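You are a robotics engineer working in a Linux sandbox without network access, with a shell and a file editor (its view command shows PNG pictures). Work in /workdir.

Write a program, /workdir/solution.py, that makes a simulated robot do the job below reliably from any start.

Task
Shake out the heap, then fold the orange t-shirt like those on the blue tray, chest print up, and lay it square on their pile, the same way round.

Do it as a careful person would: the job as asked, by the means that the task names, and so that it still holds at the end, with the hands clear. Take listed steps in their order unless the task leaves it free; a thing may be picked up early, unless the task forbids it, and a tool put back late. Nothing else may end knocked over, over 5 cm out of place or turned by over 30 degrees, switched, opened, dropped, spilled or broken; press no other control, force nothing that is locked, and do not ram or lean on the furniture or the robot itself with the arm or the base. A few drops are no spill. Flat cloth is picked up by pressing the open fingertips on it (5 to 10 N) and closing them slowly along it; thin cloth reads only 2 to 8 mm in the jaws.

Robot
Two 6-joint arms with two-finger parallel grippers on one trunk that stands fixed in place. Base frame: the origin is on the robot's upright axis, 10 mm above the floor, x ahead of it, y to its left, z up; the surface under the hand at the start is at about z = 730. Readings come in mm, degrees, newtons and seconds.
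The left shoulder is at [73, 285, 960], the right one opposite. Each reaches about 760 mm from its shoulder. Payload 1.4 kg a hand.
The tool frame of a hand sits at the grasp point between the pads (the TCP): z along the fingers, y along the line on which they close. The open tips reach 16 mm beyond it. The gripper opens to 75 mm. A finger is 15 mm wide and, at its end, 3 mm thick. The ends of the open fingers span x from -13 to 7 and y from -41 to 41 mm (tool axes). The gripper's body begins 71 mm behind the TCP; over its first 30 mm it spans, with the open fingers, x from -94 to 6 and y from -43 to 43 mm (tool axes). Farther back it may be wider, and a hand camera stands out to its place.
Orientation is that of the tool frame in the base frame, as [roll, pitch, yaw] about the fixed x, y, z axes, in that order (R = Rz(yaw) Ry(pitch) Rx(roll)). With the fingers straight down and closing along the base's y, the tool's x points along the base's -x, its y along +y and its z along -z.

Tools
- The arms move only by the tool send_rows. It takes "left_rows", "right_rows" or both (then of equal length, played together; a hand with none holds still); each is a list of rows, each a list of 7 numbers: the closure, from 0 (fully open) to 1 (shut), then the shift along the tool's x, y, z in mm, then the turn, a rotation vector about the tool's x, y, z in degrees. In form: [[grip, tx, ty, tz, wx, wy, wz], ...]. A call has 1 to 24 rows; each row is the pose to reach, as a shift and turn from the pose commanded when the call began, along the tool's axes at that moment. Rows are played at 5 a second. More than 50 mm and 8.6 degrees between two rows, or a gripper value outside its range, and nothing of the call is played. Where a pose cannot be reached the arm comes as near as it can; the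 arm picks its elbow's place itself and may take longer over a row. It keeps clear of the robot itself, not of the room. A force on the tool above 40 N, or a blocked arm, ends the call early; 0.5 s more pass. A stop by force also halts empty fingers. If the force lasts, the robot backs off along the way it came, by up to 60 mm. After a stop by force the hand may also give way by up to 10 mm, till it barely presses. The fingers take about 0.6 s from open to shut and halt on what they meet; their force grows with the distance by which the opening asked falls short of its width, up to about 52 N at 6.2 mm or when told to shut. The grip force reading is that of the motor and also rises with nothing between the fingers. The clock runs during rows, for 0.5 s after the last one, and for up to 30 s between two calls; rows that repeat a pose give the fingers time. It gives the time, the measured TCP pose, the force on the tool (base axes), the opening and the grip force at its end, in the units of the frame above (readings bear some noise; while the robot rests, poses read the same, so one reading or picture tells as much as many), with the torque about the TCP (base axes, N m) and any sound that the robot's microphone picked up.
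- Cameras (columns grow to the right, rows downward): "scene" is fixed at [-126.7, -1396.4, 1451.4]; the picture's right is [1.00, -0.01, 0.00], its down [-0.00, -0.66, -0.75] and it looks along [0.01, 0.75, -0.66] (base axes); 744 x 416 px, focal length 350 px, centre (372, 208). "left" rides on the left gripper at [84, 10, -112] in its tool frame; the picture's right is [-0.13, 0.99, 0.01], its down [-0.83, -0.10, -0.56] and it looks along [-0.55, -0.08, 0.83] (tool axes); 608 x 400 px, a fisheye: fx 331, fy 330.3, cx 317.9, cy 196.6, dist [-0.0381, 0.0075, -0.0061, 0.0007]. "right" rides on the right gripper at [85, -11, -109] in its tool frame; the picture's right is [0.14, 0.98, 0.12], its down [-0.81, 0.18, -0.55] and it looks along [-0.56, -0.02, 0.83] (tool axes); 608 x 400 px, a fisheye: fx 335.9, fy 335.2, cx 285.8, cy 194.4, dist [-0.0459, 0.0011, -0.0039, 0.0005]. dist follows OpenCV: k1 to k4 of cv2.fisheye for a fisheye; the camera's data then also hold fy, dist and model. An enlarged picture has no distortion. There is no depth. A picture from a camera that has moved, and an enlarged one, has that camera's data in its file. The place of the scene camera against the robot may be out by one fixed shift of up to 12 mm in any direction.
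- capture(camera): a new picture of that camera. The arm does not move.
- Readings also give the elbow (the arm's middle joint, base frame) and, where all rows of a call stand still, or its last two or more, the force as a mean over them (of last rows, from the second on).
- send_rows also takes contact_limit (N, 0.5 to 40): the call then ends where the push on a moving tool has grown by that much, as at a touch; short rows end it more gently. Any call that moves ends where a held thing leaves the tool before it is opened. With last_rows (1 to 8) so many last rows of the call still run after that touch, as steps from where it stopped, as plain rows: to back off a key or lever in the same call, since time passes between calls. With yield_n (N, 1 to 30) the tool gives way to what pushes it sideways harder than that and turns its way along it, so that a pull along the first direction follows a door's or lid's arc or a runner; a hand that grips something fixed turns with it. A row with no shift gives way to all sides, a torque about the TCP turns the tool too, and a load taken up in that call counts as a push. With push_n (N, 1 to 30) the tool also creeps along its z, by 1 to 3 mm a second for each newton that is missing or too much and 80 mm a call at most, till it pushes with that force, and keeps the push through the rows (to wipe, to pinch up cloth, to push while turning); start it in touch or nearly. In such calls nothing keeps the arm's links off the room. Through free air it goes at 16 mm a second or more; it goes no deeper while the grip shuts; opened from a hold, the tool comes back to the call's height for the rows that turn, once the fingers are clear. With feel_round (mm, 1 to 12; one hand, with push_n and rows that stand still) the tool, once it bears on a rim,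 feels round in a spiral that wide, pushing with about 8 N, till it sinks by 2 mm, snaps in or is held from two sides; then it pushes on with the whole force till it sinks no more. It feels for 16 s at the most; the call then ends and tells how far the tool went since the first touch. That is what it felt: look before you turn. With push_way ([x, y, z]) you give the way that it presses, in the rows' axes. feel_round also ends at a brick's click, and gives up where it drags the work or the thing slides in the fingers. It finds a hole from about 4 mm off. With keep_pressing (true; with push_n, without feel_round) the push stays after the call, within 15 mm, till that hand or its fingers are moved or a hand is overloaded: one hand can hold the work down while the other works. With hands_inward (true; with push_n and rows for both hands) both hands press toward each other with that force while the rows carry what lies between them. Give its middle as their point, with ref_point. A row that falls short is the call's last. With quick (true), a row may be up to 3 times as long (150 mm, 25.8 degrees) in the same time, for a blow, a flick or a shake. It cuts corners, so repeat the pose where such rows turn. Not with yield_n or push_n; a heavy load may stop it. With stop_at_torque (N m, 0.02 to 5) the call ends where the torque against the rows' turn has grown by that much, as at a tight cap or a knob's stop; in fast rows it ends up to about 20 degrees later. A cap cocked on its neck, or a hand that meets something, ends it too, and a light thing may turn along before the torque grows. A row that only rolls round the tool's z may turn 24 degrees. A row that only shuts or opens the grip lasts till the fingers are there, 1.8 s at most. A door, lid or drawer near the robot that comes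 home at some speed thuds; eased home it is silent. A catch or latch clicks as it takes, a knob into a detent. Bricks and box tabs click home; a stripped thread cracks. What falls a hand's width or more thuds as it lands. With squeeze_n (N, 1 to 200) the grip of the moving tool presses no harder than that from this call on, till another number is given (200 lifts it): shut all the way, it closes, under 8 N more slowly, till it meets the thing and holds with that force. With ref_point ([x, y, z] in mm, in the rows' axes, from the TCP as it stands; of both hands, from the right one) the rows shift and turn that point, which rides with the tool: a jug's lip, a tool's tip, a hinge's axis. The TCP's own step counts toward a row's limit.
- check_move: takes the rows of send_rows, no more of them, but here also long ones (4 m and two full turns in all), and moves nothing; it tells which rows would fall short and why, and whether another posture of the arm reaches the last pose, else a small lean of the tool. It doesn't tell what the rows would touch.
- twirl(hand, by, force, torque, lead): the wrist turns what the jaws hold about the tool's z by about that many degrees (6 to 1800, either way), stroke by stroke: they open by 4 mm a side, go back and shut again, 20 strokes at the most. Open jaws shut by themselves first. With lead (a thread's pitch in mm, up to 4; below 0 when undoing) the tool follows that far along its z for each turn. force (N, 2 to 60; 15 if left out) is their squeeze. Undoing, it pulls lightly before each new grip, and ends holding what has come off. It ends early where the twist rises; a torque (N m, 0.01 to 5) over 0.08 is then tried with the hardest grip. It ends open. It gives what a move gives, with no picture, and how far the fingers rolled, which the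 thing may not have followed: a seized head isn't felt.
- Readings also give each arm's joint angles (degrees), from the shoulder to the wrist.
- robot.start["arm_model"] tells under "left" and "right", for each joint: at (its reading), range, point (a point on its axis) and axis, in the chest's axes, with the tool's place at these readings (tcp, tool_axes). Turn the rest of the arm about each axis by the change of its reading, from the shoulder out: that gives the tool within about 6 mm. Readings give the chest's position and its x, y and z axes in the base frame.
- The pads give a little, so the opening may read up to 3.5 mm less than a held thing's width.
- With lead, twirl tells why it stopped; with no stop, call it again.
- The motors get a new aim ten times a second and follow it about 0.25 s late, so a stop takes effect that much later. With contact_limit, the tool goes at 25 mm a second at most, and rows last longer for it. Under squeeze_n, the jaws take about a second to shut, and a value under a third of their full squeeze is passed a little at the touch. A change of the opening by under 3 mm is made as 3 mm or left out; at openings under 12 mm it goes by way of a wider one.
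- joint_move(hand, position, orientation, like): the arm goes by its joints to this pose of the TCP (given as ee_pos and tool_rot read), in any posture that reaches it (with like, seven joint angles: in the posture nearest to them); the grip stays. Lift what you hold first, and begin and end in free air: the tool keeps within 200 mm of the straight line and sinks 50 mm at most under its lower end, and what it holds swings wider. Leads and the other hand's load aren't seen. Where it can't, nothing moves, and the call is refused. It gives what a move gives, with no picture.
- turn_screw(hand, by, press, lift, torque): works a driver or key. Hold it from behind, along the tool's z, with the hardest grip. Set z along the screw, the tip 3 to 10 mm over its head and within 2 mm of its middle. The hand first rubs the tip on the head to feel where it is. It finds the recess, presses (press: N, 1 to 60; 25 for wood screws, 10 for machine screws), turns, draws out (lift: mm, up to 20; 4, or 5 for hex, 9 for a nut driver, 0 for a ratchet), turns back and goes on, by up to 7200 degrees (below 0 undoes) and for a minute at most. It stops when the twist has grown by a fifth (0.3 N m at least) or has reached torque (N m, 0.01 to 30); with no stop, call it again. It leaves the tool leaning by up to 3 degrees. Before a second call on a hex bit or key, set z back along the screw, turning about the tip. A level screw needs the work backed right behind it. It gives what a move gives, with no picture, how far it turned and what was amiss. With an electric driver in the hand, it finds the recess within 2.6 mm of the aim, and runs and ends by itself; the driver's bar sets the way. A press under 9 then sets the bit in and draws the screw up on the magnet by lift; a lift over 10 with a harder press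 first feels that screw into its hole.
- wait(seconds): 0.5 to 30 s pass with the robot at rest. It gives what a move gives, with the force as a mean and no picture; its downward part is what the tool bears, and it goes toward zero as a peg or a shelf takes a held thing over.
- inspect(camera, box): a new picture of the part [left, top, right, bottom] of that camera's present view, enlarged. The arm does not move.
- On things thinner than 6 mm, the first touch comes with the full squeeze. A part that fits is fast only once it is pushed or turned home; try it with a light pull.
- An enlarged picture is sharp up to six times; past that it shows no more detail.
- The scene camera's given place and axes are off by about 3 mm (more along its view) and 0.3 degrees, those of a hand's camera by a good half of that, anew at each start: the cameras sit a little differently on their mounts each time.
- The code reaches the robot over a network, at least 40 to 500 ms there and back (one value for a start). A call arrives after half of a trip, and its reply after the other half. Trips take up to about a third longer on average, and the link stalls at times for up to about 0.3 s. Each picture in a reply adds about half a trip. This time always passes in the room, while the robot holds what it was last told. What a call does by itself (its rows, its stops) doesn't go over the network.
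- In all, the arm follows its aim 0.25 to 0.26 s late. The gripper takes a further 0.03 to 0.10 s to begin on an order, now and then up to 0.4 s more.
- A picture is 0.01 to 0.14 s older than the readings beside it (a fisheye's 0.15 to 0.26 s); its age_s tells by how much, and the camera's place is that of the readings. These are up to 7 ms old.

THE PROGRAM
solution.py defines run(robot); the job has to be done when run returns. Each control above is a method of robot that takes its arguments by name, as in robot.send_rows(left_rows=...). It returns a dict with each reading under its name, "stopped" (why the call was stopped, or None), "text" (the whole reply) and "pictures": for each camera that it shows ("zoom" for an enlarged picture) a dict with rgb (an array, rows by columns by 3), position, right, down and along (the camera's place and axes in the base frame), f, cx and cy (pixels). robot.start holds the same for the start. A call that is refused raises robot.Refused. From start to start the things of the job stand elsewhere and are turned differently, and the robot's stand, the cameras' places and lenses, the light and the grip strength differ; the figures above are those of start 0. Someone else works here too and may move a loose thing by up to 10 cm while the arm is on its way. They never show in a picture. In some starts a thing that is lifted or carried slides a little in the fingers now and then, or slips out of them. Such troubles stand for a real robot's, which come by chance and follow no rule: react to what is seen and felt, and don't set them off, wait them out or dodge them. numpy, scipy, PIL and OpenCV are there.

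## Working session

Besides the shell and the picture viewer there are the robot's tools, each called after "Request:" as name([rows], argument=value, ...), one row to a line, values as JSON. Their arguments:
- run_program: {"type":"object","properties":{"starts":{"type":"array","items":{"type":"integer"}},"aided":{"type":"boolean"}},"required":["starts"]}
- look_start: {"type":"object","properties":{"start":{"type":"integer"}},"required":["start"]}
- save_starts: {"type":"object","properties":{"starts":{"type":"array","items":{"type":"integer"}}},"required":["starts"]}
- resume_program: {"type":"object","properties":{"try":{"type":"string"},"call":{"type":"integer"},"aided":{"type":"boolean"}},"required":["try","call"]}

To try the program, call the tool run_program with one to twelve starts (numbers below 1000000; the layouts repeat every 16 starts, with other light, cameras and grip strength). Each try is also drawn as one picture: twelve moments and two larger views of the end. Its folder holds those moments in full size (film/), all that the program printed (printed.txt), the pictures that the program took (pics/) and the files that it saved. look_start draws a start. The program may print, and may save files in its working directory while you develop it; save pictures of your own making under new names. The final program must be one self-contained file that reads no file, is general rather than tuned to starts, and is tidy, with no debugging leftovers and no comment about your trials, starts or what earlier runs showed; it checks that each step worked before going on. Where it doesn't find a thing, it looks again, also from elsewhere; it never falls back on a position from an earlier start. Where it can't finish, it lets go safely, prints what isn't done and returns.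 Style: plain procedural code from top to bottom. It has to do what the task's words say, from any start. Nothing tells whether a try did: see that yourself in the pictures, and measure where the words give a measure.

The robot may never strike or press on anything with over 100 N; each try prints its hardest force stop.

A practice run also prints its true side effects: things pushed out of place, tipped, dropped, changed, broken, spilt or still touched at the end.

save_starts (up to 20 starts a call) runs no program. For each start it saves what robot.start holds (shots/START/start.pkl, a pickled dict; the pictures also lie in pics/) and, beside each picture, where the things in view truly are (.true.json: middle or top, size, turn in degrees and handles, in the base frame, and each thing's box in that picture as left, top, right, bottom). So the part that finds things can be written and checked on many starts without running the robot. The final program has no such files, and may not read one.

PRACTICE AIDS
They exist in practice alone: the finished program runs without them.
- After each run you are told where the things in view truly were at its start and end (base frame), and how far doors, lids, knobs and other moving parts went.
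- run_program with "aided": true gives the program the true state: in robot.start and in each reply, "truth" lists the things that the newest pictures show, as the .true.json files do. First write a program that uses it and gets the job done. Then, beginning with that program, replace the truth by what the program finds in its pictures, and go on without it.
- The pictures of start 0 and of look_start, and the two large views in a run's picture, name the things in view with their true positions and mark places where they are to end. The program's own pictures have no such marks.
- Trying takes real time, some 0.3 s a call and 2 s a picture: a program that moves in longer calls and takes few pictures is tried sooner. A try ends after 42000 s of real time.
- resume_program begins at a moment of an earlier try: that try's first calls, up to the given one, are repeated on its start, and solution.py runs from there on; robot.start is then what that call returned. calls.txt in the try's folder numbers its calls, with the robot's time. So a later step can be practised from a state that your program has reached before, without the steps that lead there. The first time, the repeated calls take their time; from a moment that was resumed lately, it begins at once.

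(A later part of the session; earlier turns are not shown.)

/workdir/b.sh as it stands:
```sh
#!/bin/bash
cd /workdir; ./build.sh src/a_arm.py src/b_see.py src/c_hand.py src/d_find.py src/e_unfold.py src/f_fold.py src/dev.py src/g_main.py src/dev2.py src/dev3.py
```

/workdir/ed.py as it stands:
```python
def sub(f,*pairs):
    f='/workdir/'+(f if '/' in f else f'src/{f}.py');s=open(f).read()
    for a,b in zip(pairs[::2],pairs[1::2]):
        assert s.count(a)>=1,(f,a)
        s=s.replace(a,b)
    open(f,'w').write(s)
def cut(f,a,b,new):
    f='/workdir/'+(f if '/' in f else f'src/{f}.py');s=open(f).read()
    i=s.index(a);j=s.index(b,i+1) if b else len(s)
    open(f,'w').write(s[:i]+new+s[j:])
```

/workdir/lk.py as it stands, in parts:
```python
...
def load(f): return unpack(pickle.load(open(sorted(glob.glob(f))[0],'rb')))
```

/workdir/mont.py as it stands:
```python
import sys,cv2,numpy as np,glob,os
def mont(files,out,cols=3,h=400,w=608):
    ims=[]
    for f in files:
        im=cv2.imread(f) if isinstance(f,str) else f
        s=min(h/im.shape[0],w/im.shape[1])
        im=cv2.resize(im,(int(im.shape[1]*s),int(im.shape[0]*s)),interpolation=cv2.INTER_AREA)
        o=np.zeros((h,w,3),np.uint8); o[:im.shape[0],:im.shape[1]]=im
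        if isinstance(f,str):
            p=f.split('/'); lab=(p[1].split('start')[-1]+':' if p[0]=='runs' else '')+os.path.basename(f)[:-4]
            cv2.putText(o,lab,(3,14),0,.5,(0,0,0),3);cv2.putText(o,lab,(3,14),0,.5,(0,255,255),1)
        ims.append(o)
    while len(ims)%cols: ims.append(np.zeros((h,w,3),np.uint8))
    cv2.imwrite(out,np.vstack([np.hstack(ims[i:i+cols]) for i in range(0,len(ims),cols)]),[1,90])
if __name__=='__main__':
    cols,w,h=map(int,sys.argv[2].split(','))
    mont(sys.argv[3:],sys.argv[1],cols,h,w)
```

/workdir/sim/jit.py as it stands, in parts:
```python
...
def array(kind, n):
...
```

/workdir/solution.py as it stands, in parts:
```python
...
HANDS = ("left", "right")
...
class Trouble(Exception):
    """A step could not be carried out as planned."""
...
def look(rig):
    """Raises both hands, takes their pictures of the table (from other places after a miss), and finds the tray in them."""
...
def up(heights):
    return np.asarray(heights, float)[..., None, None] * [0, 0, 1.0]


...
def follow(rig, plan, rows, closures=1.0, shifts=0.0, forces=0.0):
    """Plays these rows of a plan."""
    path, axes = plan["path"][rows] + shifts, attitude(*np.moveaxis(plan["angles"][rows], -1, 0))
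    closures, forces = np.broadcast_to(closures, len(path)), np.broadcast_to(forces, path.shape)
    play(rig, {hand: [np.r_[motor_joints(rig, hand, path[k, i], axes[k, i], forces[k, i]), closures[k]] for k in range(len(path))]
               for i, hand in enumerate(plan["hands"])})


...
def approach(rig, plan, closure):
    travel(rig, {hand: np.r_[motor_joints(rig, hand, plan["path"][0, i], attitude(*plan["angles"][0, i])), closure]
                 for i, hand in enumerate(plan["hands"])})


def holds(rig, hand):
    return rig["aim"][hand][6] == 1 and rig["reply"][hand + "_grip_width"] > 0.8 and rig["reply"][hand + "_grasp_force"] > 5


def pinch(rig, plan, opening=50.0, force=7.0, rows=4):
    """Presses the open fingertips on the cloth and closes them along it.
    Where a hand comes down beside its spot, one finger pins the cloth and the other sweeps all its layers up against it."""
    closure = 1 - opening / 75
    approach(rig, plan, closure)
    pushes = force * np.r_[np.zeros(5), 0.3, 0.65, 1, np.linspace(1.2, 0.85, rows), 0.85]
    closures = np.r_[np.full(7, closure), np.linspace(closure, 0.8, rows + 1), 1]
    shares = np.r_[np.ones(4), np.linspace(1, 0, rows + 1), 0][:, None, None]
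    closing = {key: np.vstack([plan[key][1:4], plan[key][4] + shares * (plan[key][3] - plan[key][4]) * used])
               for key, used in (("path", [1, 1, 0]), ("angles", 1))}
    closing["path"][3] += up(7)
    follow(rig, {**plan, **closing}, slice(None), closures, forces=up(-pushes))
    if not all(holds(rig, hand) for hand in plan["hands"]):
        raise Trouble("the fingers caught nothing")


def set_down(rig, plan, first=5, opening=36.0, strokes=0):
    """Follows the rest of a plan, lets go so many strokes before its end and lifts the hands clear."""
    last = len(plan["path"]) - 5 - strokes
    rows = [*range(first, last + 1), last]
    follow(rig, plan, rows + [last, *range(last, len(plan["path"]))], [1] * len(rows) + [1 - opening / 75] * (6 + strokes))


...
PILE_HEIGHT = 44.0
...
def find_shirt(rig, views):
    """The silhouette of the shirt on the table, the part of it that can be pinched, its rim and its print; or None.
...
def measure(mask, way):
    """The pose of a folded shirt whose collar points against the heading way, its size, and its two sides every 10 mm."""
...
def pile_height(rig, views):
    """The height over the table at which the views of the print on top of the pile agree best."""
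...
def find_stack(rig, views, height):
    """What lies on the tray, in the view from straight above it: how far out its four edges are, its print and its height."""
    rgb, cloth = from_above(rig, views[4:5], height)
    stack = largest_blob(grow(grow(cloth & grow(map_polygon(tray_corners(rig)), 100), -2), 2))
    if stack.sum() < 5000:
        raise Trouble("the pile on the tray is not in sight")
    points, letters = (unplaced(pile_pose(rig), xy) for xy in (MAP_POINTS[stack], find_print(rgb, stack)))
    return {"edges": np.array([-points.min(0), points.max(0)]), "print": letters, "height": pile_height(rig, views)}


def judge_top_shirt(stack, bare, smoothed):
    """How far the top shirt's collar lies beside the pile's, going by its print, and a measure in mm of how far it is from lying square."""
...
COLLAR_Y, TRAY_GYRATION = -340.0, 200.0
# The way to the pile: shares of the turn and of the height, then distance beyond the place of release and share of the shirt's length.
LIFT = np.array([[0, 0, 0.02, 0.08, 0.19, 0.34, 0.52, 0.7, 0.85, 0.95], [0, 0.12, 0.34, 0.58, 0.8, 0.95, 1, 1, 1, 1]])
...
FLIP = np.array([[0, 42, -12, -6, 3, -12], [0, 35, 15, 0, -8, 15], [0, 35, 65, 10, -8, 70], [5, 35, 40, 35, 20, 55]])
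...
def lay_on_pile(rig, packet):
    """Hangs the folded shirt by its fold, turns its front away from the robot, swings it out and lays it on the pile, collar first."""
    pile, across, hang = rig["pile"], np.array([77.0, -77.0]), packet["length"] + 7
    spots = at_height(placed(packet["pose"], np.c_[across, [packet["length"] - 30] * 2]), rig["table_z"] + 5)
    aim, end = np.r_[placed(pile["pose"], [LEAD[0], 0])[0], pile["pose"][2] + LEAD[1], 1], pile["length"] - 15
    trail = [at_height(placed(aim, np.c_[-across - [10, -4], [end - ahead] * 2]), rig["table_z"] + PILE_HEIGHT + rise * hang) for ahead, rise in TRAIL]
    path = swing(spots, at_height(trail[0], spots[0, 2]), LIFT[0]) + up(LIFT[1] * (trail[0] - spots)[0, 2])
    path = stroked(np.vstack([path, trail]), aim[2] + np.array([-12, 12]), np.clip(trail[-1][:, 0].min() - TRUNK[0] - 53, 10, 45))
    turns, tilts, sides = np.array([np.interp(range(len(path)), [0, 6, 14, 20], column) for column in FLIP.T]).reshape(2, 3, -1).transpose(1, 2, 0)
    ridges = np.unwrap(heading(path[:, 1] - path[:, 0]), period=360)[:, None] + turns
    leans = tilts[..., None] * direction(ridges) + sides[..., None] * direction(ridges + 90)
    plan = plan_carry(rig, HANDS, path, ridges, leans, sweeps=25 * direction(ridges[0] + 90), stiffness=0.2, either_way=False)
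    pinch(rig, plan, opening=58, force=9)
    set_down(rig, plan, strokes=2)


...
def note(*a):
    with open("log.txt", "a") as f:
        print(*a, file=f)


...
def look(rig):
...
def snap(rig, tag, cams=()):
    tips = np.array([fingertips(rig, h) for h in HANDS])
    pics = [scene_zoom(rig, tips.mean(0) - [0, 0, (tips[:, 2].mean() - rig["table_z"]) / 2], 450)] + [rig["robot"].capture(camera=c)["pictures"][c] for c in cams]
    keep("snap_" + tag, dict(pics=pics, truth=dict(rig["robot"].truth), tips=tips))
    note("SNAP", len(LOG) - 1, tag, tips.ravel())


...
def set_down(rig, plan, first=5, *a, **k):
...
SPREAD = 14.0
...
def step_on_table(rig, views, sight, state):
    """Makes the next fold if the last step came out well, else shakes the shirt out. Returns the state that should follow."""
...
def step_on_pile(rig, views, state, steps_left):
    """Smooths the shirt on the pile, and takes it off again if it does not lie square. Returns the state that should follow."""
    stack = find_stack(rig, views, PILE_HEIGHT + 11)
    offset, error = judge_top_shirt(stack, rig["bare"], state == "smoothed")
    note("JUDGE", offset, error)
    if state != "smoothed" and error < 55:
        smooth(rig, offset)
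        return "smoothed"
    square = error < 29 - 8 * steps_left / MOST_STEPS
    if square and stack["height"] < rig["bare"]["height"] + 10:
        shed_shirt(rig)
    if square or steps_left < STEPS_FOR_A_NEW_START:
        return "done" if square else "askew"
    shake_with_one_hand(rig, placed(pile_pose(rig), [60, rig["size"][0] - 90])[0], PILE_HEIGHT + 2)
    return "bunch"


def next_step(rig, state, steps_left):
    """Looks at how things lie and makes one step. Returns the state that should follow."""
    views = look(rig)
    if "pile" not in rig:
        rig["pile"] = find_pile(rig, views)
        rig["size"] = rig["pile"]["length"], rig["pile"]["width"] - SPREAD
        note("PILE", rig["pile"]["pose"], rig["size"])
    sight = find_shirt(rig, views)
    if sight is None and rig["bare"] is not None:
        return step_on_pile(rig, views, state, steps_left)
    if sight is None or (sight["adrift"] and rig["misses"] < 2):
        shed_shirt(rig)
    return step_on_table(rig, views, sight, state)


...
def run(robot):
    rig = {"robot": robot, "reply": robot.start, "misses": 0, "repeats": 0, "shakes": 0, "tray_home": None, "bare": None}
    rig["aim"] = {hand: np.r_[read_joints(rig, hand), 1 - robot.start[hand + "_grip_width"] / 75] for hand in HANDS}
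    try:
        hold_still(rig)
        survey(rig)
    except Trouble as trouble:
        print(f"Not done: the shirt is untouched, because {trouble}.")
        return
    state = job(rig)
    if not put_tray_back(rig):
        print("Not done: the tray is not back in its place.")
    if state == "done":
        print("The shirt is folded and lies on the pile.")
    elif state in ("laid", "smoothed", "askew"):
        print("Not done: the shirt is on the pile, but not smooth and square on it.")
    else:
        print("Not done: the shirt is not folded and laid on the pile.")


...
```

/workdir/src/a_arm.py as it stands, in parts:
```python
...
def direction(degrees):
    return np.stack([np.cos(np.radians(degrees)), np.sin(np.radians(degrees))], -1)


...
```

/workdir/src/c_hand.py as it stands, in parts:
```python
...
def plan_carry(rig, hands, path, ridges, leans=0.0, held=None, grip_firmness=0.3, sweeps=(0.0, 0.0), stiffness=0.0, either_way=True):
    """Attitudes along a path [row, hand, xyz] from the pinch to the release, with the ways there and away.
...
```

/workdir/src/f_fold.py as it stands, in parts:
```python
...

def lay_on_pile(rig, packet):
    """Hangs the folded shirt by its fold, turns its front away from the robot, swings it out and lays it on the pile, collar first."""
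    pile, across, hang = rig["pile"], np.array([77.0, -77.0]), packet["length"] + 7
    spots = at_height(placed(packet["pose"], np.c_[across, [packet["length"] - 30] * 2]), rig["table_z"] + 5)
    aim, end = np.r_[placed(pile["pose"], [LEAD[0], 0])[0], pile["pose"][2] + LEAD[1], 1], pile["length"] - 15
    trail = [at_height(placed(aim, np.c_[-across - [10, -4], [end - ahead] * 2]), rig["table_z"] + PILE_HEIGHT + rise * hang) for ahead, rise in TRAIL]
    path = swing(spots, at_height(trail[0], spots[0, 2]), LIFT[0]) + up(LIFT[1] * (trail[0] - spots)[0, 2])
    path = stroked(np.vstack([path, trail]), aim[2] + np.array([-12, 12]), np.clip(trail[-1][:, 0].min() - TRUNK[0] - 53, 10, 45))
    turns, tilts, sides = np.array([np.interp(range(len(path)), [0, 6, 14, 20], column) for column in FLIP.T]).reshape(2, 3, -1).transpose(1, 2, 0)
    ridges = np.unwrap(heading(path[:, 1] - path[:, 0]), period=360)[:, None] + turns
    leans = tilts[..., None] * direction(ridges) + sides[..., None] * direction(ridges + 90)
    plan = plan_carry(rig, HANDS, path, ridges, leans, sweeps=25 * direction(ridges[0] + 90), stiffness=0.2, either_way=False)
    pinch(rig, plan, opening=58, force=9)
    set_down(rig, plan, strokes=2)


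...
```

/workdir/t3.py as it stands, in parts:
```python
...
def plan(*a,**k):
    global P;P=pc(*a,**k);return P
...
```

```bash
cd /workdir && cat > t40.py <<'E'
import pickle,numpy as np,cv2
from mont import mont
O=sorted(pickle.load(open('v/l39.pkl','rb')),key=lambda o:o['g'][0]);ims=[]
for o in O[:10]+O[24:26]+O[31:32]+O[33:35]:
    im=o['im'][...,::-1].astype(np.float32);im=im*170/im[150:250,120:220,2].mean();im=np.clip(im+2.5*(cv2.GaussianBlur(im,(0,0),1.3)-cv2.GaussianBlur(im,(0,0),9)).mean(-1,keepdims=True),0,255).astype(np.uint8).copy()
    for a,b in o['sp']:cv2.circle(im,(int(a+170),int(b+20)),2,(255,0,0) if a>0 else(0,255,0),-1)
    cv2.putText(im,f"{o['r']['d'][-2:]}:{o['r']['i']} {o['g']}",(3,14),0,.5,(0,255,255),1);ims.append(im)
mont(ims,'v/m.jpg',5,400,340)
E
python3 t40.py
```

```text
(no output)
```

View /workdir/v/m.jpg

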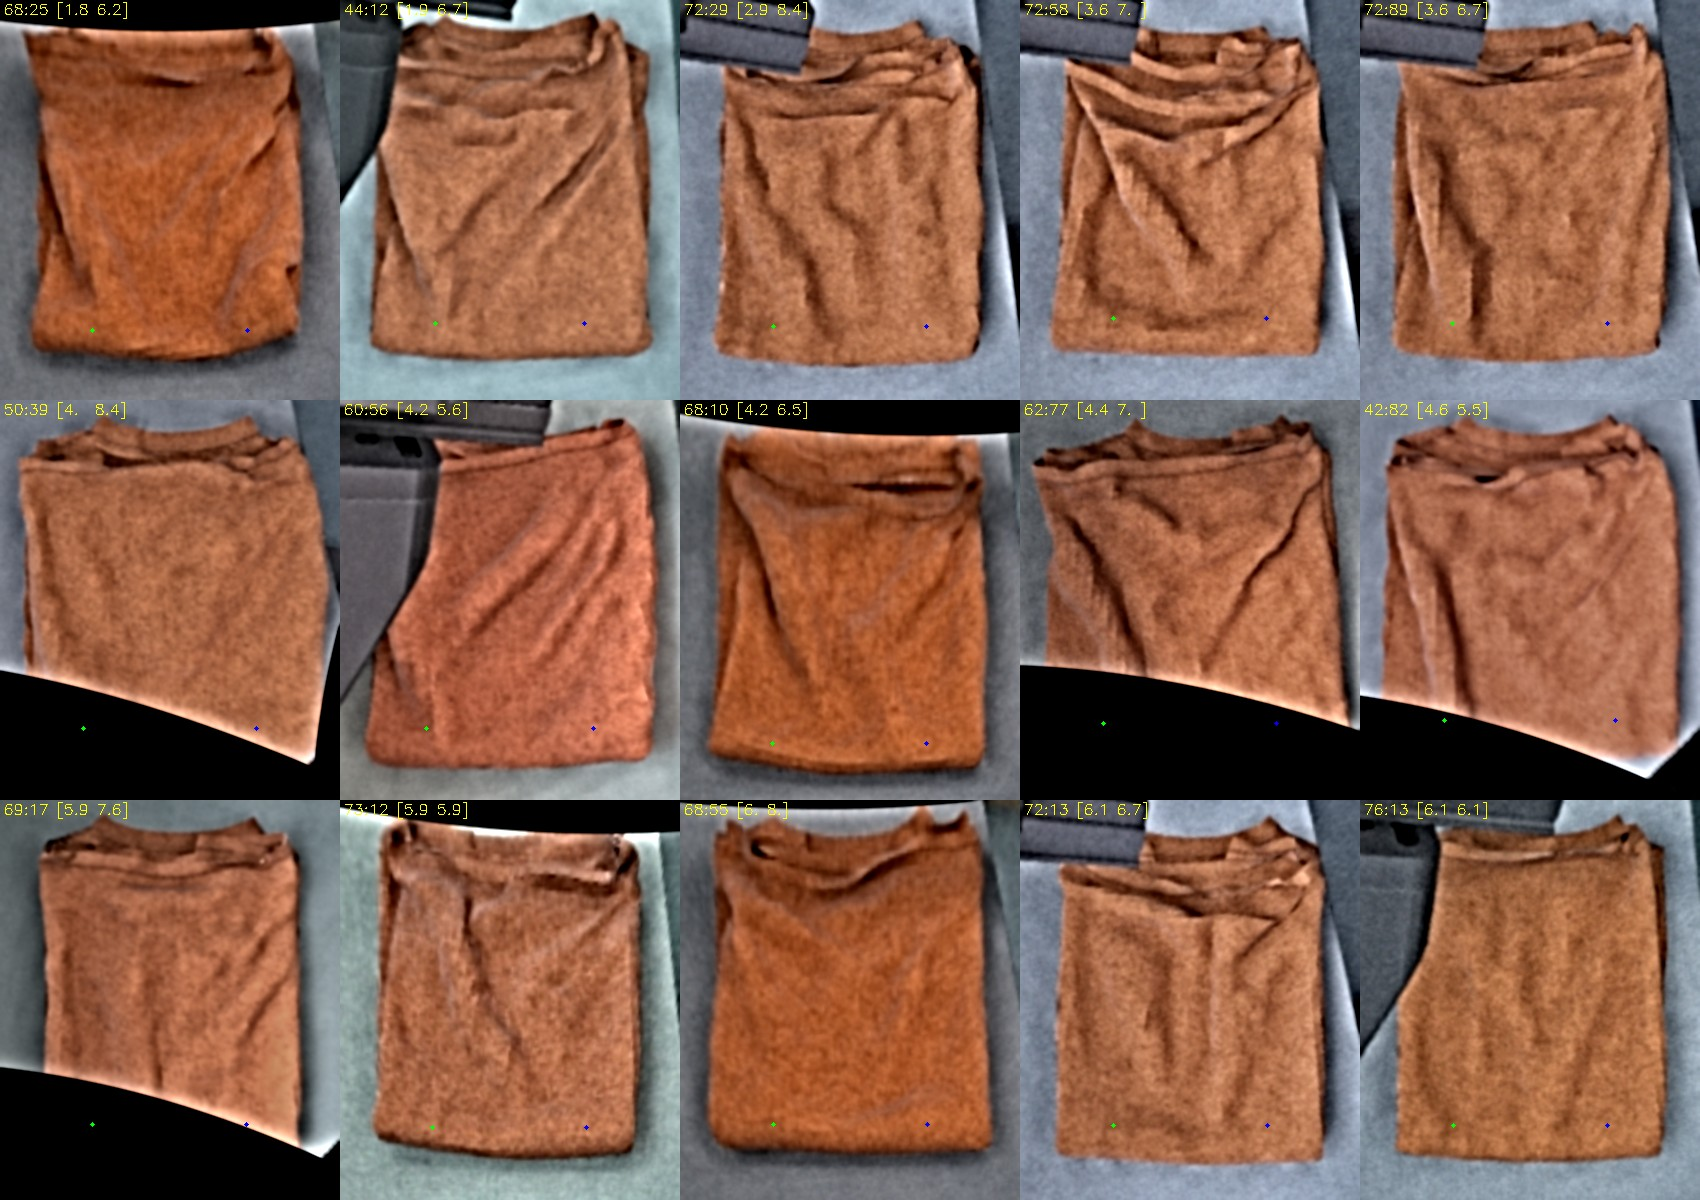

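```bash
cd /workdir && python3 - <<'E'
import re,glob,numpy as np
for d in sorted(glob.glob('runs/03[45]_start*')):
    b=[];l=[]
    for s in open(d+'/log.txt').read().split('STATE ')[1:]:
        st=s.split()[0];m=re.search(r'HEIGHT ([\d.]+)',s)
        if m:(l if st=='smoothed' else [] if st=='laid' else b).append(int(float(m[1])))
    print(d[5:],'bare',np.percentile(b,[0,10,50,90,100]).round(),'smoothed',l)
E
ls runs | tail -60 | tr '\n' ' '; grep -n "STATE packet" runs/035_start68/log.txt runs/035_start72/log.txt | cut -c1-120
for d in runs/02[0-9]_*; do echo $d $(grep -o 'w[0-9]*/[0-9]*' $d/log.txt | tail -1) $(grep -c STATE $d/log.txt); done | head -30
```

```text
034_start50 bare [27. 35. 38. 39. 45.] smoothed [67, 51, 55]
034_start52 bare [29. 33. 35. 37. 43.] smoothed [75, 75]
034_start53 bare [21. 35. 37. 39. 41.] smoothed [47]
034_start54 bare [23. 35. 39. 43. 45.] smoothed [73, 75, 75]
034_start55 bare [25. 26. 27. 38. 39.] smoothed [71]
034_start56 bare [27. 27. 29. 41. 41.] smoothed [55]
034_start58 bare [27. 29. 33. 36. 65.] smoothed [71, 57, 65]
034_start60 bare [21. 31. 35. 39. 45.] smoothed [65, 67, 69, 59]
034_start61 bare [17. 27. 31. 35. 37.] smoothed [59, 65, 49, 61]
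034_start62 bare [21. 21. 23. 35. 43.] smoothed [63, 55]
034_start63 bare [27. 33. 35. 37. 39.] smoothed [59]
034_start67 bare [29. 33. 35. 37. 43.] smoothed [53, 71]
035_start68 bare [31. 31. 33. 37. 41.] smoothed [65, 69, 65, 67]
035_start69 bare [29. 29. 31. 39. 51.] smoothed [55, 55, 83]
035_start70 bare [29. 35. 37. 39. 43.] smoothed [65]
035_start71 bare [25. 30. 33. 39. 39.] smoothed [69]
035_start72 bare [31. 31. 33. 37. 41.] smoothed [69, 67, 63]
035_start73 bare [33. 35. 37. 37. 39.] smoothed [67]
035_start74 bare [27. 31. 33. 34. 35.] smoothed [59]
035_start75 bare [37. 37. 39. 43. 45.] smoothed [71]
035_start76 bare [37. 37. 39. 41. 43.] smoothed [67]
035_start77 bare [31. 36. 39. 39. 41.] smoothed [69]
035_start78 bare [35. 37. 39. 41. 41.] smoothed [71, 65]
035_start79 bare [33. 35. 37. 43. 47.] smoothed [73]
030_start17 030_start18 030_start19 030_start20 030_start21 030_start22 030_start23 030_start25 030_start28 030_start29 030_start31 031_start24 031_start26 031_start27 031_start30 031_start32 031_start33 031_start35 031_start37 031_start38 031_start39 031_start45 031_start47 032_start39 033_start30 033_start32 033_start34 033_start36 033_start40 033_start41 033_start42 033_start43 033_start44 033_start46 033_start49 033_start51 034_start50 034_start52 034_start53 034_start54 034_start55 034_start56 034_start58 034_start60 034_start61 034_start62 034_start63 034_start67 035_start68 035_start69 035_start70 035_start71 035_start72 035_start73 035_start74 035_start75 035_start76 035_start77 035_start78 035_start79 runs/035_start68/log.txt:119:STATE packet None calls 171
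runs/035_start68/log.txt:132:STATE packet [519.5 351.3   7.9   1. ] calls 188
runs/035_start68/log.txt:321:STATE packet [519.5 351.3   7.9   1. ] calls 430
runs/035_start68/log.txt:335:STATE packet [519.5 351.3   7.9   1. ] calls 448
runs/035_start68/log.txt:525:STATE packet [519.5 351.3   7.9   1. ] calls 691
runs/035_start68/log.txt:538:STATE packet [519.5 351.3   7.9   1. ] calls 708
runs/035_start68/log.txt:727:STATE packet [519.5 351.3   7.9   1. ] calls 950
runs/035_start68/log.txt:740:STATE packet [519.5 351.3   7.9   1. ] calls 967
runs/035_start72/log.txt:161:STATE packet None calls 224
runs/035_start72/log.txt:174:STATE packet [447.7 364.    5.6   1. ] calls 241
runs/035_start72/log.txt:377:STATE packet [447.7 364.    5.6   1. ] calls 502
runs/035_start72/log.txt:390:STATE packet [447.7 364.    5.6   1. ] calls 519
runs/035_start72/log.txt:770:STATE packet [447.7 364.    5.6   1. ] calls 1011
runs/035_start72/log.txt:783:STATE packet [447.7 364.    5.6   1. ] calls 1028
runs/035_start72/log.txt:1024:STATE packet [447.7 364.    5.6   1. ] calls 1342
runs/035_start72/log.txt:1037:STATE packet [447.7 364.    5.6   1. ] calls 1359
runs/035_start72/log.txt:1183:STATE packet [447.7 364.    5.6   1. ] calls 1547
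runs/035_start72/log.txt:1196:STATE packet [447.7 364.    5.6   1. ] calls 1564
runs/020_start4 w1/387 1
runs/021_start4 w1/249 0
runs/022_start4 w1/203 0
runs/023_start4 w1/952 3
runs/024_start4 w1/292 0
runs/025_start4 w1/166 0
runs/026_start0 w1/7435 23
runs/026_start10 w1/9236 32
runs/026_start11 w1/9178 28
runs/026_start7 w1/9081 33
runs/026_start8 w1/6158 18
runs/026_start9 w1/9150 30
runs/027_start0 w86/3713 14
runs/027_start1 w23/3672 13
runs/027_start10 w41/3711 14
runs/027_start12 w120/3686 15
runs/027_start13 w2/3727 16
runs/027_start14 w1/3082 12
runs/027_start15 w40/3724 13
runs/027_start2 w67/3733 16
runs/027_start3 w1/3720 16
runs/027_start6 w3/3755 13
runs/027_start7 w3/3677 14
runs/027_start9 w3/3730 15
runs/028_start8 w22/139 0
runs/029_start0 w37/1053 0
runs/029_start1 w76/927 0
runs/029_start10 w77/927 0
runs/029_start2 w57/950 0
runs/029_start3 w63/990 0
```

```bash
cd /workdir && python3 - <<'E'
from ed import *
cut('c_hand','def pinch(','def set_down(','''def close_along(rig, plan, closure, force, rows=4):
    """Presses the open fingertips on the cloth and closes them along it.
    Where a hand comes down beside its spot, one finger pins the cloth and the other sweeps all its layers up against it."""
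    pushes = force * np.r_[np.zeros(5), 0.3, 0.65, 1, np.linspace(1.2, 0.85, rows), 0.85]
    closures = np.r_[np.full(7, closure), np.linspace(closure, 0.8, rows + 1), 1]
    shares = np.r_[np.ones(4), np.linspace(1, 0, rows + 1), 0][:, None, None]
    closing = {key: np.vstack([plan[key][1:4], plan[key][4] + shares * (plan[key][3] - plan[key][4]) * used])
               for key, used in (("path", [1, 1, 0]), ("angles", 1))}
    closing["path"][3] += up(7)
    follow(rig, {**plan, **closing}, slice(None), closures, forces=up(-pushes))


def pinch(rig, plan, opening=50.0, force=7.0, thickness=0.0):
    """Pinches the cloth at the plan's spots. A hand that should hold all layers, but holds less than their thickness, takes a deeper bite."""
    approach(rig, plan, 1 - opening / 75)
    close_along(rig, plan, 1 - opening / 75, force)
    for (i, hand), deeper in itertools.product(enumerate(plan["hands"]), (0.2, 0.4)):
        if thickness and rig["reply"][hand + "_grip_width"] < thickness:
            alone = {"hands": [hand], "path": plan["path"][:, [i]], "angles": plan["angles"][:, [i]]}
            follow(rig, alone, [4, 4, 3, 2], 0.55)
            alone["path"] += deeper * (alone["path"][4] - alone["path"][3]) * [1, 1, 0]
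            close_along(rig, alone, 1 - opening / 75, force)
    if not all(holds(rig, hand) for hand in plan["hands"]):
        raise Trouble("the fingers caught nothing")


''')
sub('f_fold','[packet["length"] - 30] * 2]','packet["length"] - BITES]','opening=58, force=9)','opening=58, force=9, thickness=4.9)',
'# The way to the pile:','# How far from the fold the left and the right hand take the folded shirt.\nBITES = np.array([34.0, 31.0])\n# The way to the pile:')
sub('d_find',', "print": letters, "height": pile_height(rig, views)}',', "print": letters}','how far out its four edges are, its print and its height.','how far out its four edges are, and its print.')
sub('g_main','stack["height"] < rig["bare"]["height"] + 10','pile_height(rig, views) < np.median(rig["bare_heights"]) + 9',
'    return step_on_table(rig, views, sight, state)','    rig["bare_heights"].append(pile_height(rig, views))\n    return step_on_table(rig, views, sight, state)','"bare": None}','"bare": None, "bare_heights": []}')
E
sed -n 132,146p runs/035_start68/log.txt | cut -c1-220; sed -n 198,204p runs/035_start68/calls.txt | cut -c1-100; sed -n 390,404p runs/035_start72/log.txt | grep TRAY; sed -n 335,345p runs/035_start68/log.txt | grep TRAY; grep -h "^RESUME" runs/02[1-8]*/solution.py | cut -c1-250
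```

```text
STATE packet [519.5 351.3   7.9   1. ] calls 188
[338.4 +3.9 w2/1875] send_rows n15 Q  l: [ 507.4  305.9 1175.7] F[0.8 0.2 0.7] g0.0/20.2 r: [ 501.8 -307.8 1179.9] F[-1.4 -0.1 -0.4] g0.0/29.5
[343.6 +5.2 w3/1880] send_rows n17 Q  l: [ 477.   154.6 1202.4] F[-4.1 -1.1 -5.1] g0.0/19.8 r: [ 475.3 -156.6 1200.1] F[ 2.9 -0.4  2.9] g0.0/29.9
[346.4 +2.8 w1/1882] send_rows n5 Q  l: [ 483.6  337.4 1238.2] F[ 0.3  0.  -1.9] g0.0/19.8 r: [ 504.2 -344.5 1145.9] F[-0.7 -0.2 -0.5] g0.0/29.6
[348.9 +2.5 w1/1885] send_rows n4 Q  l: [ 377.1  339.9 1168.4] F[0.3 0.6 1.3] g0.0/20.0 r: [ 372.  -339.3 1175. ] F[-1.6  0.5 -0.3] g0.0/29.7
LOOK 10
TRAY [493.1 235.5 -13.8   1. ] calls 201 HEIGHT 41.0
NEAT [ 412.8 -425.3   84.8    1. ] 354 265 1.03 [-132. -132. -131. -131. -133. -137. -136.  130.  130.  131.  133.  138.  134.  134.]
PLAN lay_on_pile 31 2.0 4 108 [ 365.4  -95.9  736.7  518.8 -109.8  736.7] [  3.5  36.6 -12.1   4.9   6.9 -11.7] [320.2 383.4 797.8 269.1 203.8 797.8] [-82.1  19.   25.8 -43.6   7.9  38.3]
[355.0 +6.1 w3/1893] send_rows n9 Q  l: [350.4 -69.2 933.4] F[ 0.7 -0.1  2.4] g58.0/0.2 r: [515.9 -91.6 923.2] F[-4.8 -2.3 -2.2] g57.5/0.0
[359.4 +4.4 w87/1980] send_rows n13 Q  l: [ 360.3 -103.9  764.8] F[ 2.  -1.4  8.8] g4.2/55.4 r: [532.1 -99.2 757.5] F[-1.6  0.3  6.9] g6.5/43.4
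[365.3 +5.9 w213/2193] send_rows n24 Q  l: [354.2 368.7 818. ] F[-1.   0.1  1.2] g36.5/0.1 r: [308.3 205.7 819.6] F[ 0.2 -0.5 -0.1] g35.8/0.1
[367.5 +2.2 w51/2244] send_rows n7 Q  l: [331.7 398.4 985.7] F[-0.4 -2.  -2.3] g36.5/0.2 r: [254.7 184.5 984. ] F[-0.2 -0.4 -2.1] g35.8/0.0
STATE laid [519.5 351.3   7.9   1. ] calls 205
[371.6 +4.1 w3/2247] send_rows n16 Q  l: [ 506.2  302.7 1179.4] F[-1.7  1.  -2.6] g0.0/23.4 r: [ 502.9 -307.2 1178.5] F[3.8 1.6 3.4] g0.0/17.1
198 348.9 s send_rows
199 349.2 s capture
200 349.7 s capture
201 350.8 s inspect
202 355.0 s send_rows
203 359.4 s send_rows
204 365.3 s send_rows
TRAY [420.8 271.   -6.6   1. ] calls 532 HEIGHT 39.0
TRAY [480.8 251.1 -11.4   1. ] calls 461 HEIGHT 37.0
RESUME = dict(run="012_start4", sight="020_start4/k04", row=12, op=lambda rig, sight: lay_on_pile(rig, measure(sight["shirt"], 84), find_pile(rig, sight["views"])))
RESUME = dict(run="012_start4", sight="020_start4/k04", op=lambda rig, sight: lay_on_pile(rig, measure(sight["shirt"], 84), find_pile(rig, sight["views"])))
RESUME = dict(run="012_start4", state="strip", way=92.8)
RESUME = dict(run="012_start4", sight="020_start4/k04", op=lambda rig, sight: lay_on_pile(rig, measure(sight["shirt"], 84), find_pile(rig, sight["views"])))
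RESUME = dict(run="012_start4", sight="020_start4/k04", op=lambda rig, sight: smooth(rig, find_pile(rig, sight["views"])))
RESUME = dict(run="026_start8")
```

```bash
cd /workdir && python3 - <<'E'
from ed import *
sub('dev2','rig["pile"]["width"]\n','rig["pile"]["width"] - SPREAD\n')
E
cat > rs.sh <<'E'
#!/bin/bash
# rs.sh run look bites
cd /workdir; ./b.sh; cat >> solution.py <<F


def lay_test(rig, views):
    rig["bare"] = find_stack(rig, views, PILE_HEIGHT - 8)
    lay_on_pile(rig, measure(find_shirt(rig, views)["shirt"], 85))
    note("JUDGE", *judge_top_shirt(find_stack(rig, look(rig), PILE_HEIGHT + 11), rig["bare"], False))
    return "laid"


RESUME = dict(run="$1", sight="$1/k$2", pile="$1/k$2", op=lay_test)
BITES = np.array([$3])
F
E
chmod +x rs.sh; ./rs.sh 035_start68 10 "28.0, 30.0"
```

```text
(no output)
```

Request:
resume_program(try="035_start68", call=201, aided=true)

```text
start 68: the program crashed; ended at 373 s after 10 calls; force stops 0; side effects: shirt tray was pushed out of place; shirt is still touched; picture: runs/036_start68/film.png
truly, at the start (base frame, mm): orange t-shirt middle [502.0, -322.0, 776.0], its own corners (two of the hem, then the upper outer ends) [[457.0, -378.0, 735.0], [474.0, -330.0, 735.0], [590.0, -371.0, 740.0], [442.0, -410.0, 735.0]], the middle of its top edge [418.0, -236.0, 737.0], 13% lying open
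truly, at the end (base frame, mm): orange t-shirt middle [434.0, -233.0, 745.0], its own corners (two of the hem, then the upper outer ends) [[368.0, -363.0, 744.0], [443.0, -376.0, 740.0], [359.0, -288.0, 739.0], [484.0, -299.0, 754.0]], the middle of its top edge [402.0, -408.0, 735.0], 26% lying open; folded orange t-shirt middle [488.0, 239.0, 747.0]; folded orange t-shirt middle [495.0, 243.0, 766.0]; shirt tray middle [494.0, 238.0, 739.0], turned -104.0 degrees
Traceback (most recent call last):
  File "solution.py", line 1595, in run
    plain_run(Spy(robot))
    ~~~~~~~~~^^^^^^^^^^^^
  File "solution.py", line 1528, in run
    state = job(rig)
  File "solution.py", line 1584, in job
    state = RESUME["op"](rig, saved_look(rig, RESUME["sight"]))
  File "solution.py", line 1613, in lay_test
    lay_on_pile(rig, measure(find_shirt(rig, views)["shirt"], 85))
    ~~~~~~~~~~~^^^^^^^^^^^^^^^^^^^^^^^^^^^^^^^^^^^^^^^^^^^^^^^^^^^
  File "solution.py", line 1273, in lay_on_pile
    pinch(rig, plan, opening=58, force=9, thickness=4.9)
    ~~~~~^^^^^^^^^^^^^^^^^^^^^^^^^^^^^^^^^^^^^^^^^^^^^^^
  File "solution.py", line 675, in pinch
    close_along(rig, alone, 1 - opening / 75, force)
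    ~~~~~~~~~~~^^^^^^^^^^^^^^^^^^^^^^^^^^^^^^^^^^^^^
  File "solution.py", line 663, in close_along
    follow(rig, {**plan, **closing}, slice(None), closures, forces=up(-pushes))
    ~~~~~~^^^^^^^^^^^^^^^^^^^^^^^^^^^^^^^^^^^^^^^^^^^^^^^^^^^^^^^^^^^^^^^^^^^^^
  File "solution.py", line 630, in follow
    play(rig, {hand: [np.r_[motor_joints(rig, hand, path[k, i], axes[k, i], forces[k, i]), closures[k]] for k in range(len(path))]
    ~~~~^^^^^^^^^^^^^^^^^^^^^^^^^^^^^^^^^^^^^^^^^^^^^^^^^^^^^^^^^^^^^^^^^^^^^^^^^^^^^^^^^^^^^^^^^^^^^^^^^^^^^^^^^^^^^^^^^^^^^^^^^^
  File "solution.py", line 250, in play
    raise Trouble(f"a move ended early ({reply['stopped'] or 'it fell short'})")
<run_path>.Trouble: a move ended early (it fell short)
```

```bash
cd /workdir && cut -c1-700 runs/036_start68/log.txt
```

```text
PLAN lay_on_pile 31 2.0 4 108 [ 365.6  -93.9  736.7  518.8 -109.8  736.7] [  2.6  36.6 -12.1   4.2   6.9 -11.7] [320.2 383.4 797.8 269.1 203.8 797.8] [-82.1  18.9  25.8 -43.6   7.9  38.3]
[357.1 +6.3 w2/5] send_rows n9 Q  l: [351.6 -67.9 934.2] F[ 0.9 -0.3  2.8] g58.0/0.0 r: [515.5 -90.1 923.7] F[-7.1 -3.2 -1.7] g57.5/0.1
[361.6 +4.5 w58/63] send_rows n13 Q  l: [ 360.  -102.6  764.7] F[-0.2  0.   8.7] g4.0/49.5 r: [531.4 -99.3 757. ] F[2.8 1.1 8. ] g6.5/45.4
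[363.3 +1.7 w33/95] send_rows n4 Q  l: [356.7 -72.2 814.5] F[ 0.2 -0.8 -1.7] g34.0/0.2
[367.3 +4.0 w70/165] send_rows n13 Q  l: [ 359.4 -104.6  764.6] F[0.  1.2 9.9] g4.2/42.7
[368.9 +1.6 w27/192] send_rows n4 Q  l: [358.  -71.  815.5] F[ 1.6 -1.6 -2.2] g33.2/0.1
[370.5 +1.6 w25/217] send_rows n13 Q  l: [356.  -74.1 857.4] F[ 0.1 -0.5 -0.2] g58.2/0.1
    TEXT left hand out of reach, approached as far as the arm can: row 1 (row 1: the arm would meet the other arm; short by 11.0 mm and 1.0 degrees)
```

```bash
cd /workdir && cat > rp.sh <<'E'
#!/bin/bash
# rp.sh run look ; queue in ctl/q : bite tilt side force across opening
cd /workdir; ./b.sh; sed -i 's/np.array(\[77.0, -77.0\])/np.array([EXP[4], -77.0])/; s/opening=58, force=9, thickness=4.9)/opening=EXP[5], force=EXP[3])/' solution.py; cat >> solution.py <<F


import glob
EXP = [float(v) for v in open("/workdir/ctl/q").read().splitlines()[len(glob.glob("/workdir/runs/*/log.txt")) - $(ls runs/*/log.txt | wc -l)].split()]


def set_down(rig, plan, **k):
    snap(rig, "pinch", HANDS)
    print("EXP", EXP, [rig["reply"][h + k] for h in HANDS for k in ("_grip_width", "_ee_pos")])


def lay_test(rig, views):
    lay_on_pile(rig, measure(find_shirt(rig, views)["shirt"], 85))
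    return "done"


RESUME = dict(run="$1", sight="$1/k$2", pile="$1/k$2", op=lay_test)
BITES = np.array([EXP[0], EXP[0]])
FLIP[0, 1:3] = EXP[1:3]
F
E
chmod +x rp.sh; printf '38 42 -12 9 77 58\n30 42 -20 9 77 58\n30 42 -12 9 90 58\n' > ctl/q; ./rp.sh 035_start68 10; grep -c EXP solution.py
```

```text
6bash: ctl/q: No such file or directory
```

Request:
resume_program(try="035_start68", call=201)

```text
start 68: the program crashed; ended at 351 s after 0 calls; force stops 0; side effects: shirt tray was pushed out of place; picture: runs/037_start68/film.png
truly, at the start (base frame, mm): orange t-shirt middle [502.0, -322.0, 776.0], its own corners (two of the hem, then the upper outer ends) [[457.0, -378.0, 735.0], [474.0, -330.0, 735.0], [590.0, -371.0, 740.0], [442.0, -410.0, 735.0]], the middle of its top edge [418.0, -236.0, 737.0], 13% lying open
truly, at the end (base frame, mm): orange t-shirt middle [428.0, -236.0, 745.0], its own corners (two of the hem, then the upper outer ends) [[372.0, -370.0, 746.0], [441.0, -381.0, 737.0], [357.0, -294.0, 739.0], [480.0, -305.0, 754.0]], the middle of its top edge [403.0, -413.0, 735.0], 27% lying open; folded orange t-shirt middle [495.0, 243.0, 766.0]; folded orange t-shirt middle [488.0, 239.0, 747.0]
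Traceback (most recent call last):
  File "solution.py", line 1612, in <module>
    EXP = [float(v) for v in open("/workdir/ctl/q").read().splitlines()[len(glob.glob("/workdir/runs/*/log.txt")) - 134].split()]
                             ~~~~^^^^^^^^^^^^^^^^^^
FileNotFoundError: [Errno 2] No such file or directory: '/workdir/ctl/q'
```

Request:
resume_program(try="035_start68", call=201)

```text
start 68: the program crashed; ended at 351 s after 0 calls; force stops 0; side effects: shirt tray was pushed out of place; picture: runs/038_start68/film.png
truly, at the start (base frame, mm): orange t-shirt middle [502.0, -322.0, 776.0], its own corners (two of the hem, then the upper outer ends) [[457.0, -378.0, 735.0], [474.0, -330.0, 735.0], [590.0, -371.0, 740.0], [442.0, -410.0, 735.0]], the middle of its top edge [418.0, -236.0, 737.0], 13% lying open
truly, at the end (base frame, mm): orange t-shirt middle [428.0, -236.0, 745.0], its own corners (two of the hem, then the upper outer ends) [[372.0, -370.0, 746.0], [441.0, -381.0, 737.0], [357.0, -294.0, 739.0], [480.0, -305.0, 754.0]], the middle of its top edge [403.0, -413.0, 735.0], 27% lying open; folded orange t-shirt middle [495.0, 243.0, 766.0]; folded orange t-shirt middle [488.0, 239.0, 747.0]
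Traceback (most recent call last):
  File "solution.py", line 1612, in <module>
    EXP = [float(v) for v in open("/workdir/ctl/q").read().splitlines()[len(glob.glob("/workdir/runs/*/log.txt")) - 134].split()]
                             ~~~~^^^^^^^^^^^^^^^^^^
FileNotFoundError: [Errno 2] No such file or directory: '/workdir/ctl/q'
```

Request:
resume_program(try="035_start68", call=201)

```text
start 68: the program crashed; ended at 351 s after 0 calls; force stops 0; side effects: shirt tray was pushed out of place; picture: runs/039_start68/film.png
truly, at the start (base frame, mm): orange t-shirt middle [502.0, -322.0, 776.0], its own corners (two of the hem, then the upper outer ends) [[457.0, -378.0, 735.0], [474.0, -330.0, 735.0], [590.0, -371.0, 740.0], [442.0, -410.0, 735.0]], the middle of its top edge [418.0, -236.0, 737.0], 13% lying open
truly, at the end (base frame, mm): orange t-shirt middle [428.0, -236.0, 745.0], its own corners (two of the hem, then the upper outer ends) [[372.0, -370.0, 746.0], [441.0, -381.0, 737.0], [357.0, -294.0, 739.0], [480.0, -305.0, 754.0]], the middle of its top edge [403.0, -413.0, 735.0], 27% lying open; folded orange t-shirt middle [495.0, 243.0, 766.0]; folded orange t-shirt middle [488.0, 239.0, 747.0]
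Traceback (most recent call last):
  File "solution.py", line 1612, in <module>
    EXP = [float(v) for v in open("/workdir/ctl/q").read().splitlines()[len(glob.glob("/workdir/runs/*/log.txt")) - 134].split()]
                             ~~~~^^^^^^^^^^^^^^^^^^
FileNotFoundError: [Errno 2] No such file or directory: '/workdir/ctl/q'
```

```bash
cd /workdir && mkdir -p ctl && sed -i 's/^EXP = .*/EXP = [$3]/; /^import glob/d' rp.sh && ./rp.sh 035_start68 10 "38,42,-12,9,77,58" && grep "^EXP" solution.py
```

```text
EXP = [38,42,-12,9,77,58]
```

Request:
resume_program(try="035_start68", call=201)

```text
start 68: the program crashed; ended at 368 s after 10 calls; force stops 1, the hardest at 46 N; side effects: shirt tray was pushed out of place; shirt is still touched; picture: runs/040_start68/film.png
truly, at the start (base frame, mm): orange t-shirt middle [502.0, -322.0, 776.0], its own corners (two of the hem, then the upper outer ends) [[457.0, -378.0, 735.0], [474.0, -330.0, 735.0], [590.0, -371.0, 740.0], [442.0, -410.0, 735.0]], the middle of its top edge [418.0, -236.0, 737.0], 13% lying open
truly, at the end (base frame, mm): orange t-shirt middle [488.0, -21.0, 969.0], its own corners (two of the hem, then the upper outer ends) [[391.0, 20.0, 855.0], [525.0, -81.0, 823.0], [484.0, 10.0, 881.0], [502.0, -60.0, 862.0]], the middle of its top edge [481.0, 1.0, 773.0], 6% lying open; folded orange t-shirt middle [495.0, 243.0, 766.0]; folded orange t-shirt middle [488.0, 239.0, 747.0]; shirt tray middle [494.0, 238.0, 739.0], turned -104.0 degrees
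EXP [38, 42, -12, 9, 77, 58] [6.0, [358.9, -111.9, 765.5], 6.5, [527.1, -104.3, 756.0]]
Traceback (most recent call last):
  File "solution.py", line 1595, in run
    plain_run(Spy(robot))
    ~~~~~~~~~^^^^^^^^^^^^
  File "solution.py", line 1528, in run
    state = job(rig)
  File "solution.py", line 1586, in job
    look(rig)
    ~~~~^^^^^
  File "solution.py", line 1344, in look
    views = plain_look(rig)
  File "solution.py", line 559, in look
    travel(rig, {hand: np.r_[q, 1] for hand, q in zip(HANDS, postures)}, rest=1)
    ~~~~~~^^^^^^^^^^^^^^^^^^^^^^^^^^^^^^^^^^^^^^^^^^^^^^^^^^^^^^^^^^^^^^^^^^^^^^
  File "solution.py", line 642, in travel
    go(rig, stop, rest)
    ~~^^^^^^^^^^^^^^^^^
  File "solution.py", line 263, in go
    play(rig, {hand: plan + plan[-1:] * rest for hand, plan in plans.items()})
    ~~~~^^^^^^^^^^^^^^^^^^^^^^^^^^^^^^^^^^^^^^^^^^^^^^^^^^^^^^^^^^^^^^^^^^^^^^
  File "solution.py", line 250, in play
    raise Trouble(f"a move ended early ({reply['stopped'] or 'it fell short'})")
<run_path>.Trouble: a move ended early (stopped in row 10 (left hand): the force on the tool passed its limit at 46 N (the readings are from after the stop); the commanded pose is now the measured one)
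```

```bash
cd /workdir && cp old/src_ctx13/c_hand.py src/c_hand.py && python3 - <<'E'
from ed import *
sub('f_fold','''# How far from the fold the left and the right hand take the folded shirt.
BITES = np.array([34.0, 31.0])''','''# How far from the fold the left and the right hand take the folded shirt, and the least opening with all its layers in the jaws.
BITES, ALL_LAYERS = np.array([38.0, 34.0]), 4.9''',
'''def lay_on_pile(rig, packet):
    """Hangs the folded shirt by its fold, turns its front away from the robot, swings it out and lays it on the pile, collar first."""''',
'''def plan_way_to_pile(rig, packet, bites):
    """The plan that hangs the folded shirt by its fold, turns its front away from the robot, swings it out and lays it down collar first."""''',
'packet["length"] - BITES]','packet["length"] - bites]','pile["length"] - 15\n','pile["length"] + 9 - 0.8 * bites.mean()\n',
'packet["length"] + 7\n','packet["length"] + 31 - 0.8 * bites.mean()\n',
'''    plan = plan_carry(rig, HANDS, path, ridges, leans, sweeps=25 * direction(ridges[0] + 90), stiffness=0.2, either_way=False)
    pinch(rig, plan, opening=58, force=9, thickness=4.9)
    set_down(rig, plan, strokes=2)
''','''    return plan_carry(rig, HANDS, path, ridges, leans, sweeps=25 * direction(ridges[0] + 90), stiffness=0.2, either_way=False)


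def lay_on_pile(rig, packet):
    """Takes the folded shirt, with a second, deeper bite if the first has missed its inner layers, and lays it on the pile."""
    plan = plan_way_to_pile(rig, packet, BITES)
    pinch(rig, plan, opening=58, force=9)
    if min(rig["reply"][hand + "_grip_width"] for hand in HANDS) < ALL_LAYERS:
        follow(rig, plan, [4, 4, 3, 2, 1, 0], 0.55)
        plan = plan_way_to_pile(rig, packet, BITES + 9)
        pinch(rig, plan, opening=58, force=9)
    set_down(rig, plan, strokes=2)
''')
E
./rs.sh 035_start68 10 "30.0, 27.0"
```

```text
(no output)
```

Request:
resume_program(try="035_start68", call=201, aided=true)

```text
start 68: the program ran to its end; ended at 413 s after 35 calls; force stops 0; side effects: shirt tray was pushed out of place; picture: runs/041_start68/film.png
truly, at the start (base frame, mm): orange t-shirt middle [502.0, -322.0, 776.0], its own corners (two of the hem, then the upper outer ends) [[457.0, -378.0, 735.0], [474.0, -330.0, 735.0], [590.0, -371.0, 740.0], [442.0, -410.0, 735.0]], the middle of its top edge [418.0, -236.0, 737.0], 13% lying open
truly, at the end (base frame, mm): orange t-shirt middle [489.0, 249.0, 788.0], its own corners (two of the hem, then the upper outer ends) [[624.0, 321.0, 777.0], [595.0, 166.0, 779.0], [564.0, 195.0, 795.0], [613.0, 215.0, 779.0]], the middle of its top edge [673.0, 192.0, 773.0], 29% lying open; folded orange t-shirt middle [494.0, 244.0, 765.0]; folded orange t-shirt middle [488.0, 239.0, 747.0]
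Not done: the shirt is on the pile, but not smooth and square on it.
```

```bash
cd /workdir && ./rs.sh 035_start68 10 "38.0, 34.0"
```

```text
(no output)
```

Request:
resume_program(try="035_start68", call=201, aided=true)

```text
start 68: the program ran to its end; ended at 404 s after 32 calls; force stops 0; side effects: shirt tray was pushed out of place; picture: runs/042_start68/film.png
truly, at the start (base frame, mm): orange t-shirt middle [502.0, -322.0, 776.0], its own corners (two of the hem, then the upper outer ends) [[457.0, -378.0, 735.0], [474.0, -330.0, 735.0], [590.0, -371.0, 740.0], [442.0, -410.0, 735.0]], the middle of its top edge [418.0, -236.0, 737.0], 13% lying open
truly, at the end (base frame, mm): orange t-shirt middle [485.0, 256.0, 789.0], its own corners (two of the hem, then the upper outer ends) [[629.0, 332.0, 777.0], [574.0, 177.0, 782.0], [567.0, 214.0, 798.0], [593.0, 225.0, 777.0]], the middle of its top edge [672.0, 208.0, 773.0], 28% lying open; folded orange t-shirt middle [494.0, 244.0, 765.0]; folded orange t-shirt middle [488.0, 239.0, 747.0]
Not done: the shirt is on the pile, but not smooth and square on it.
```

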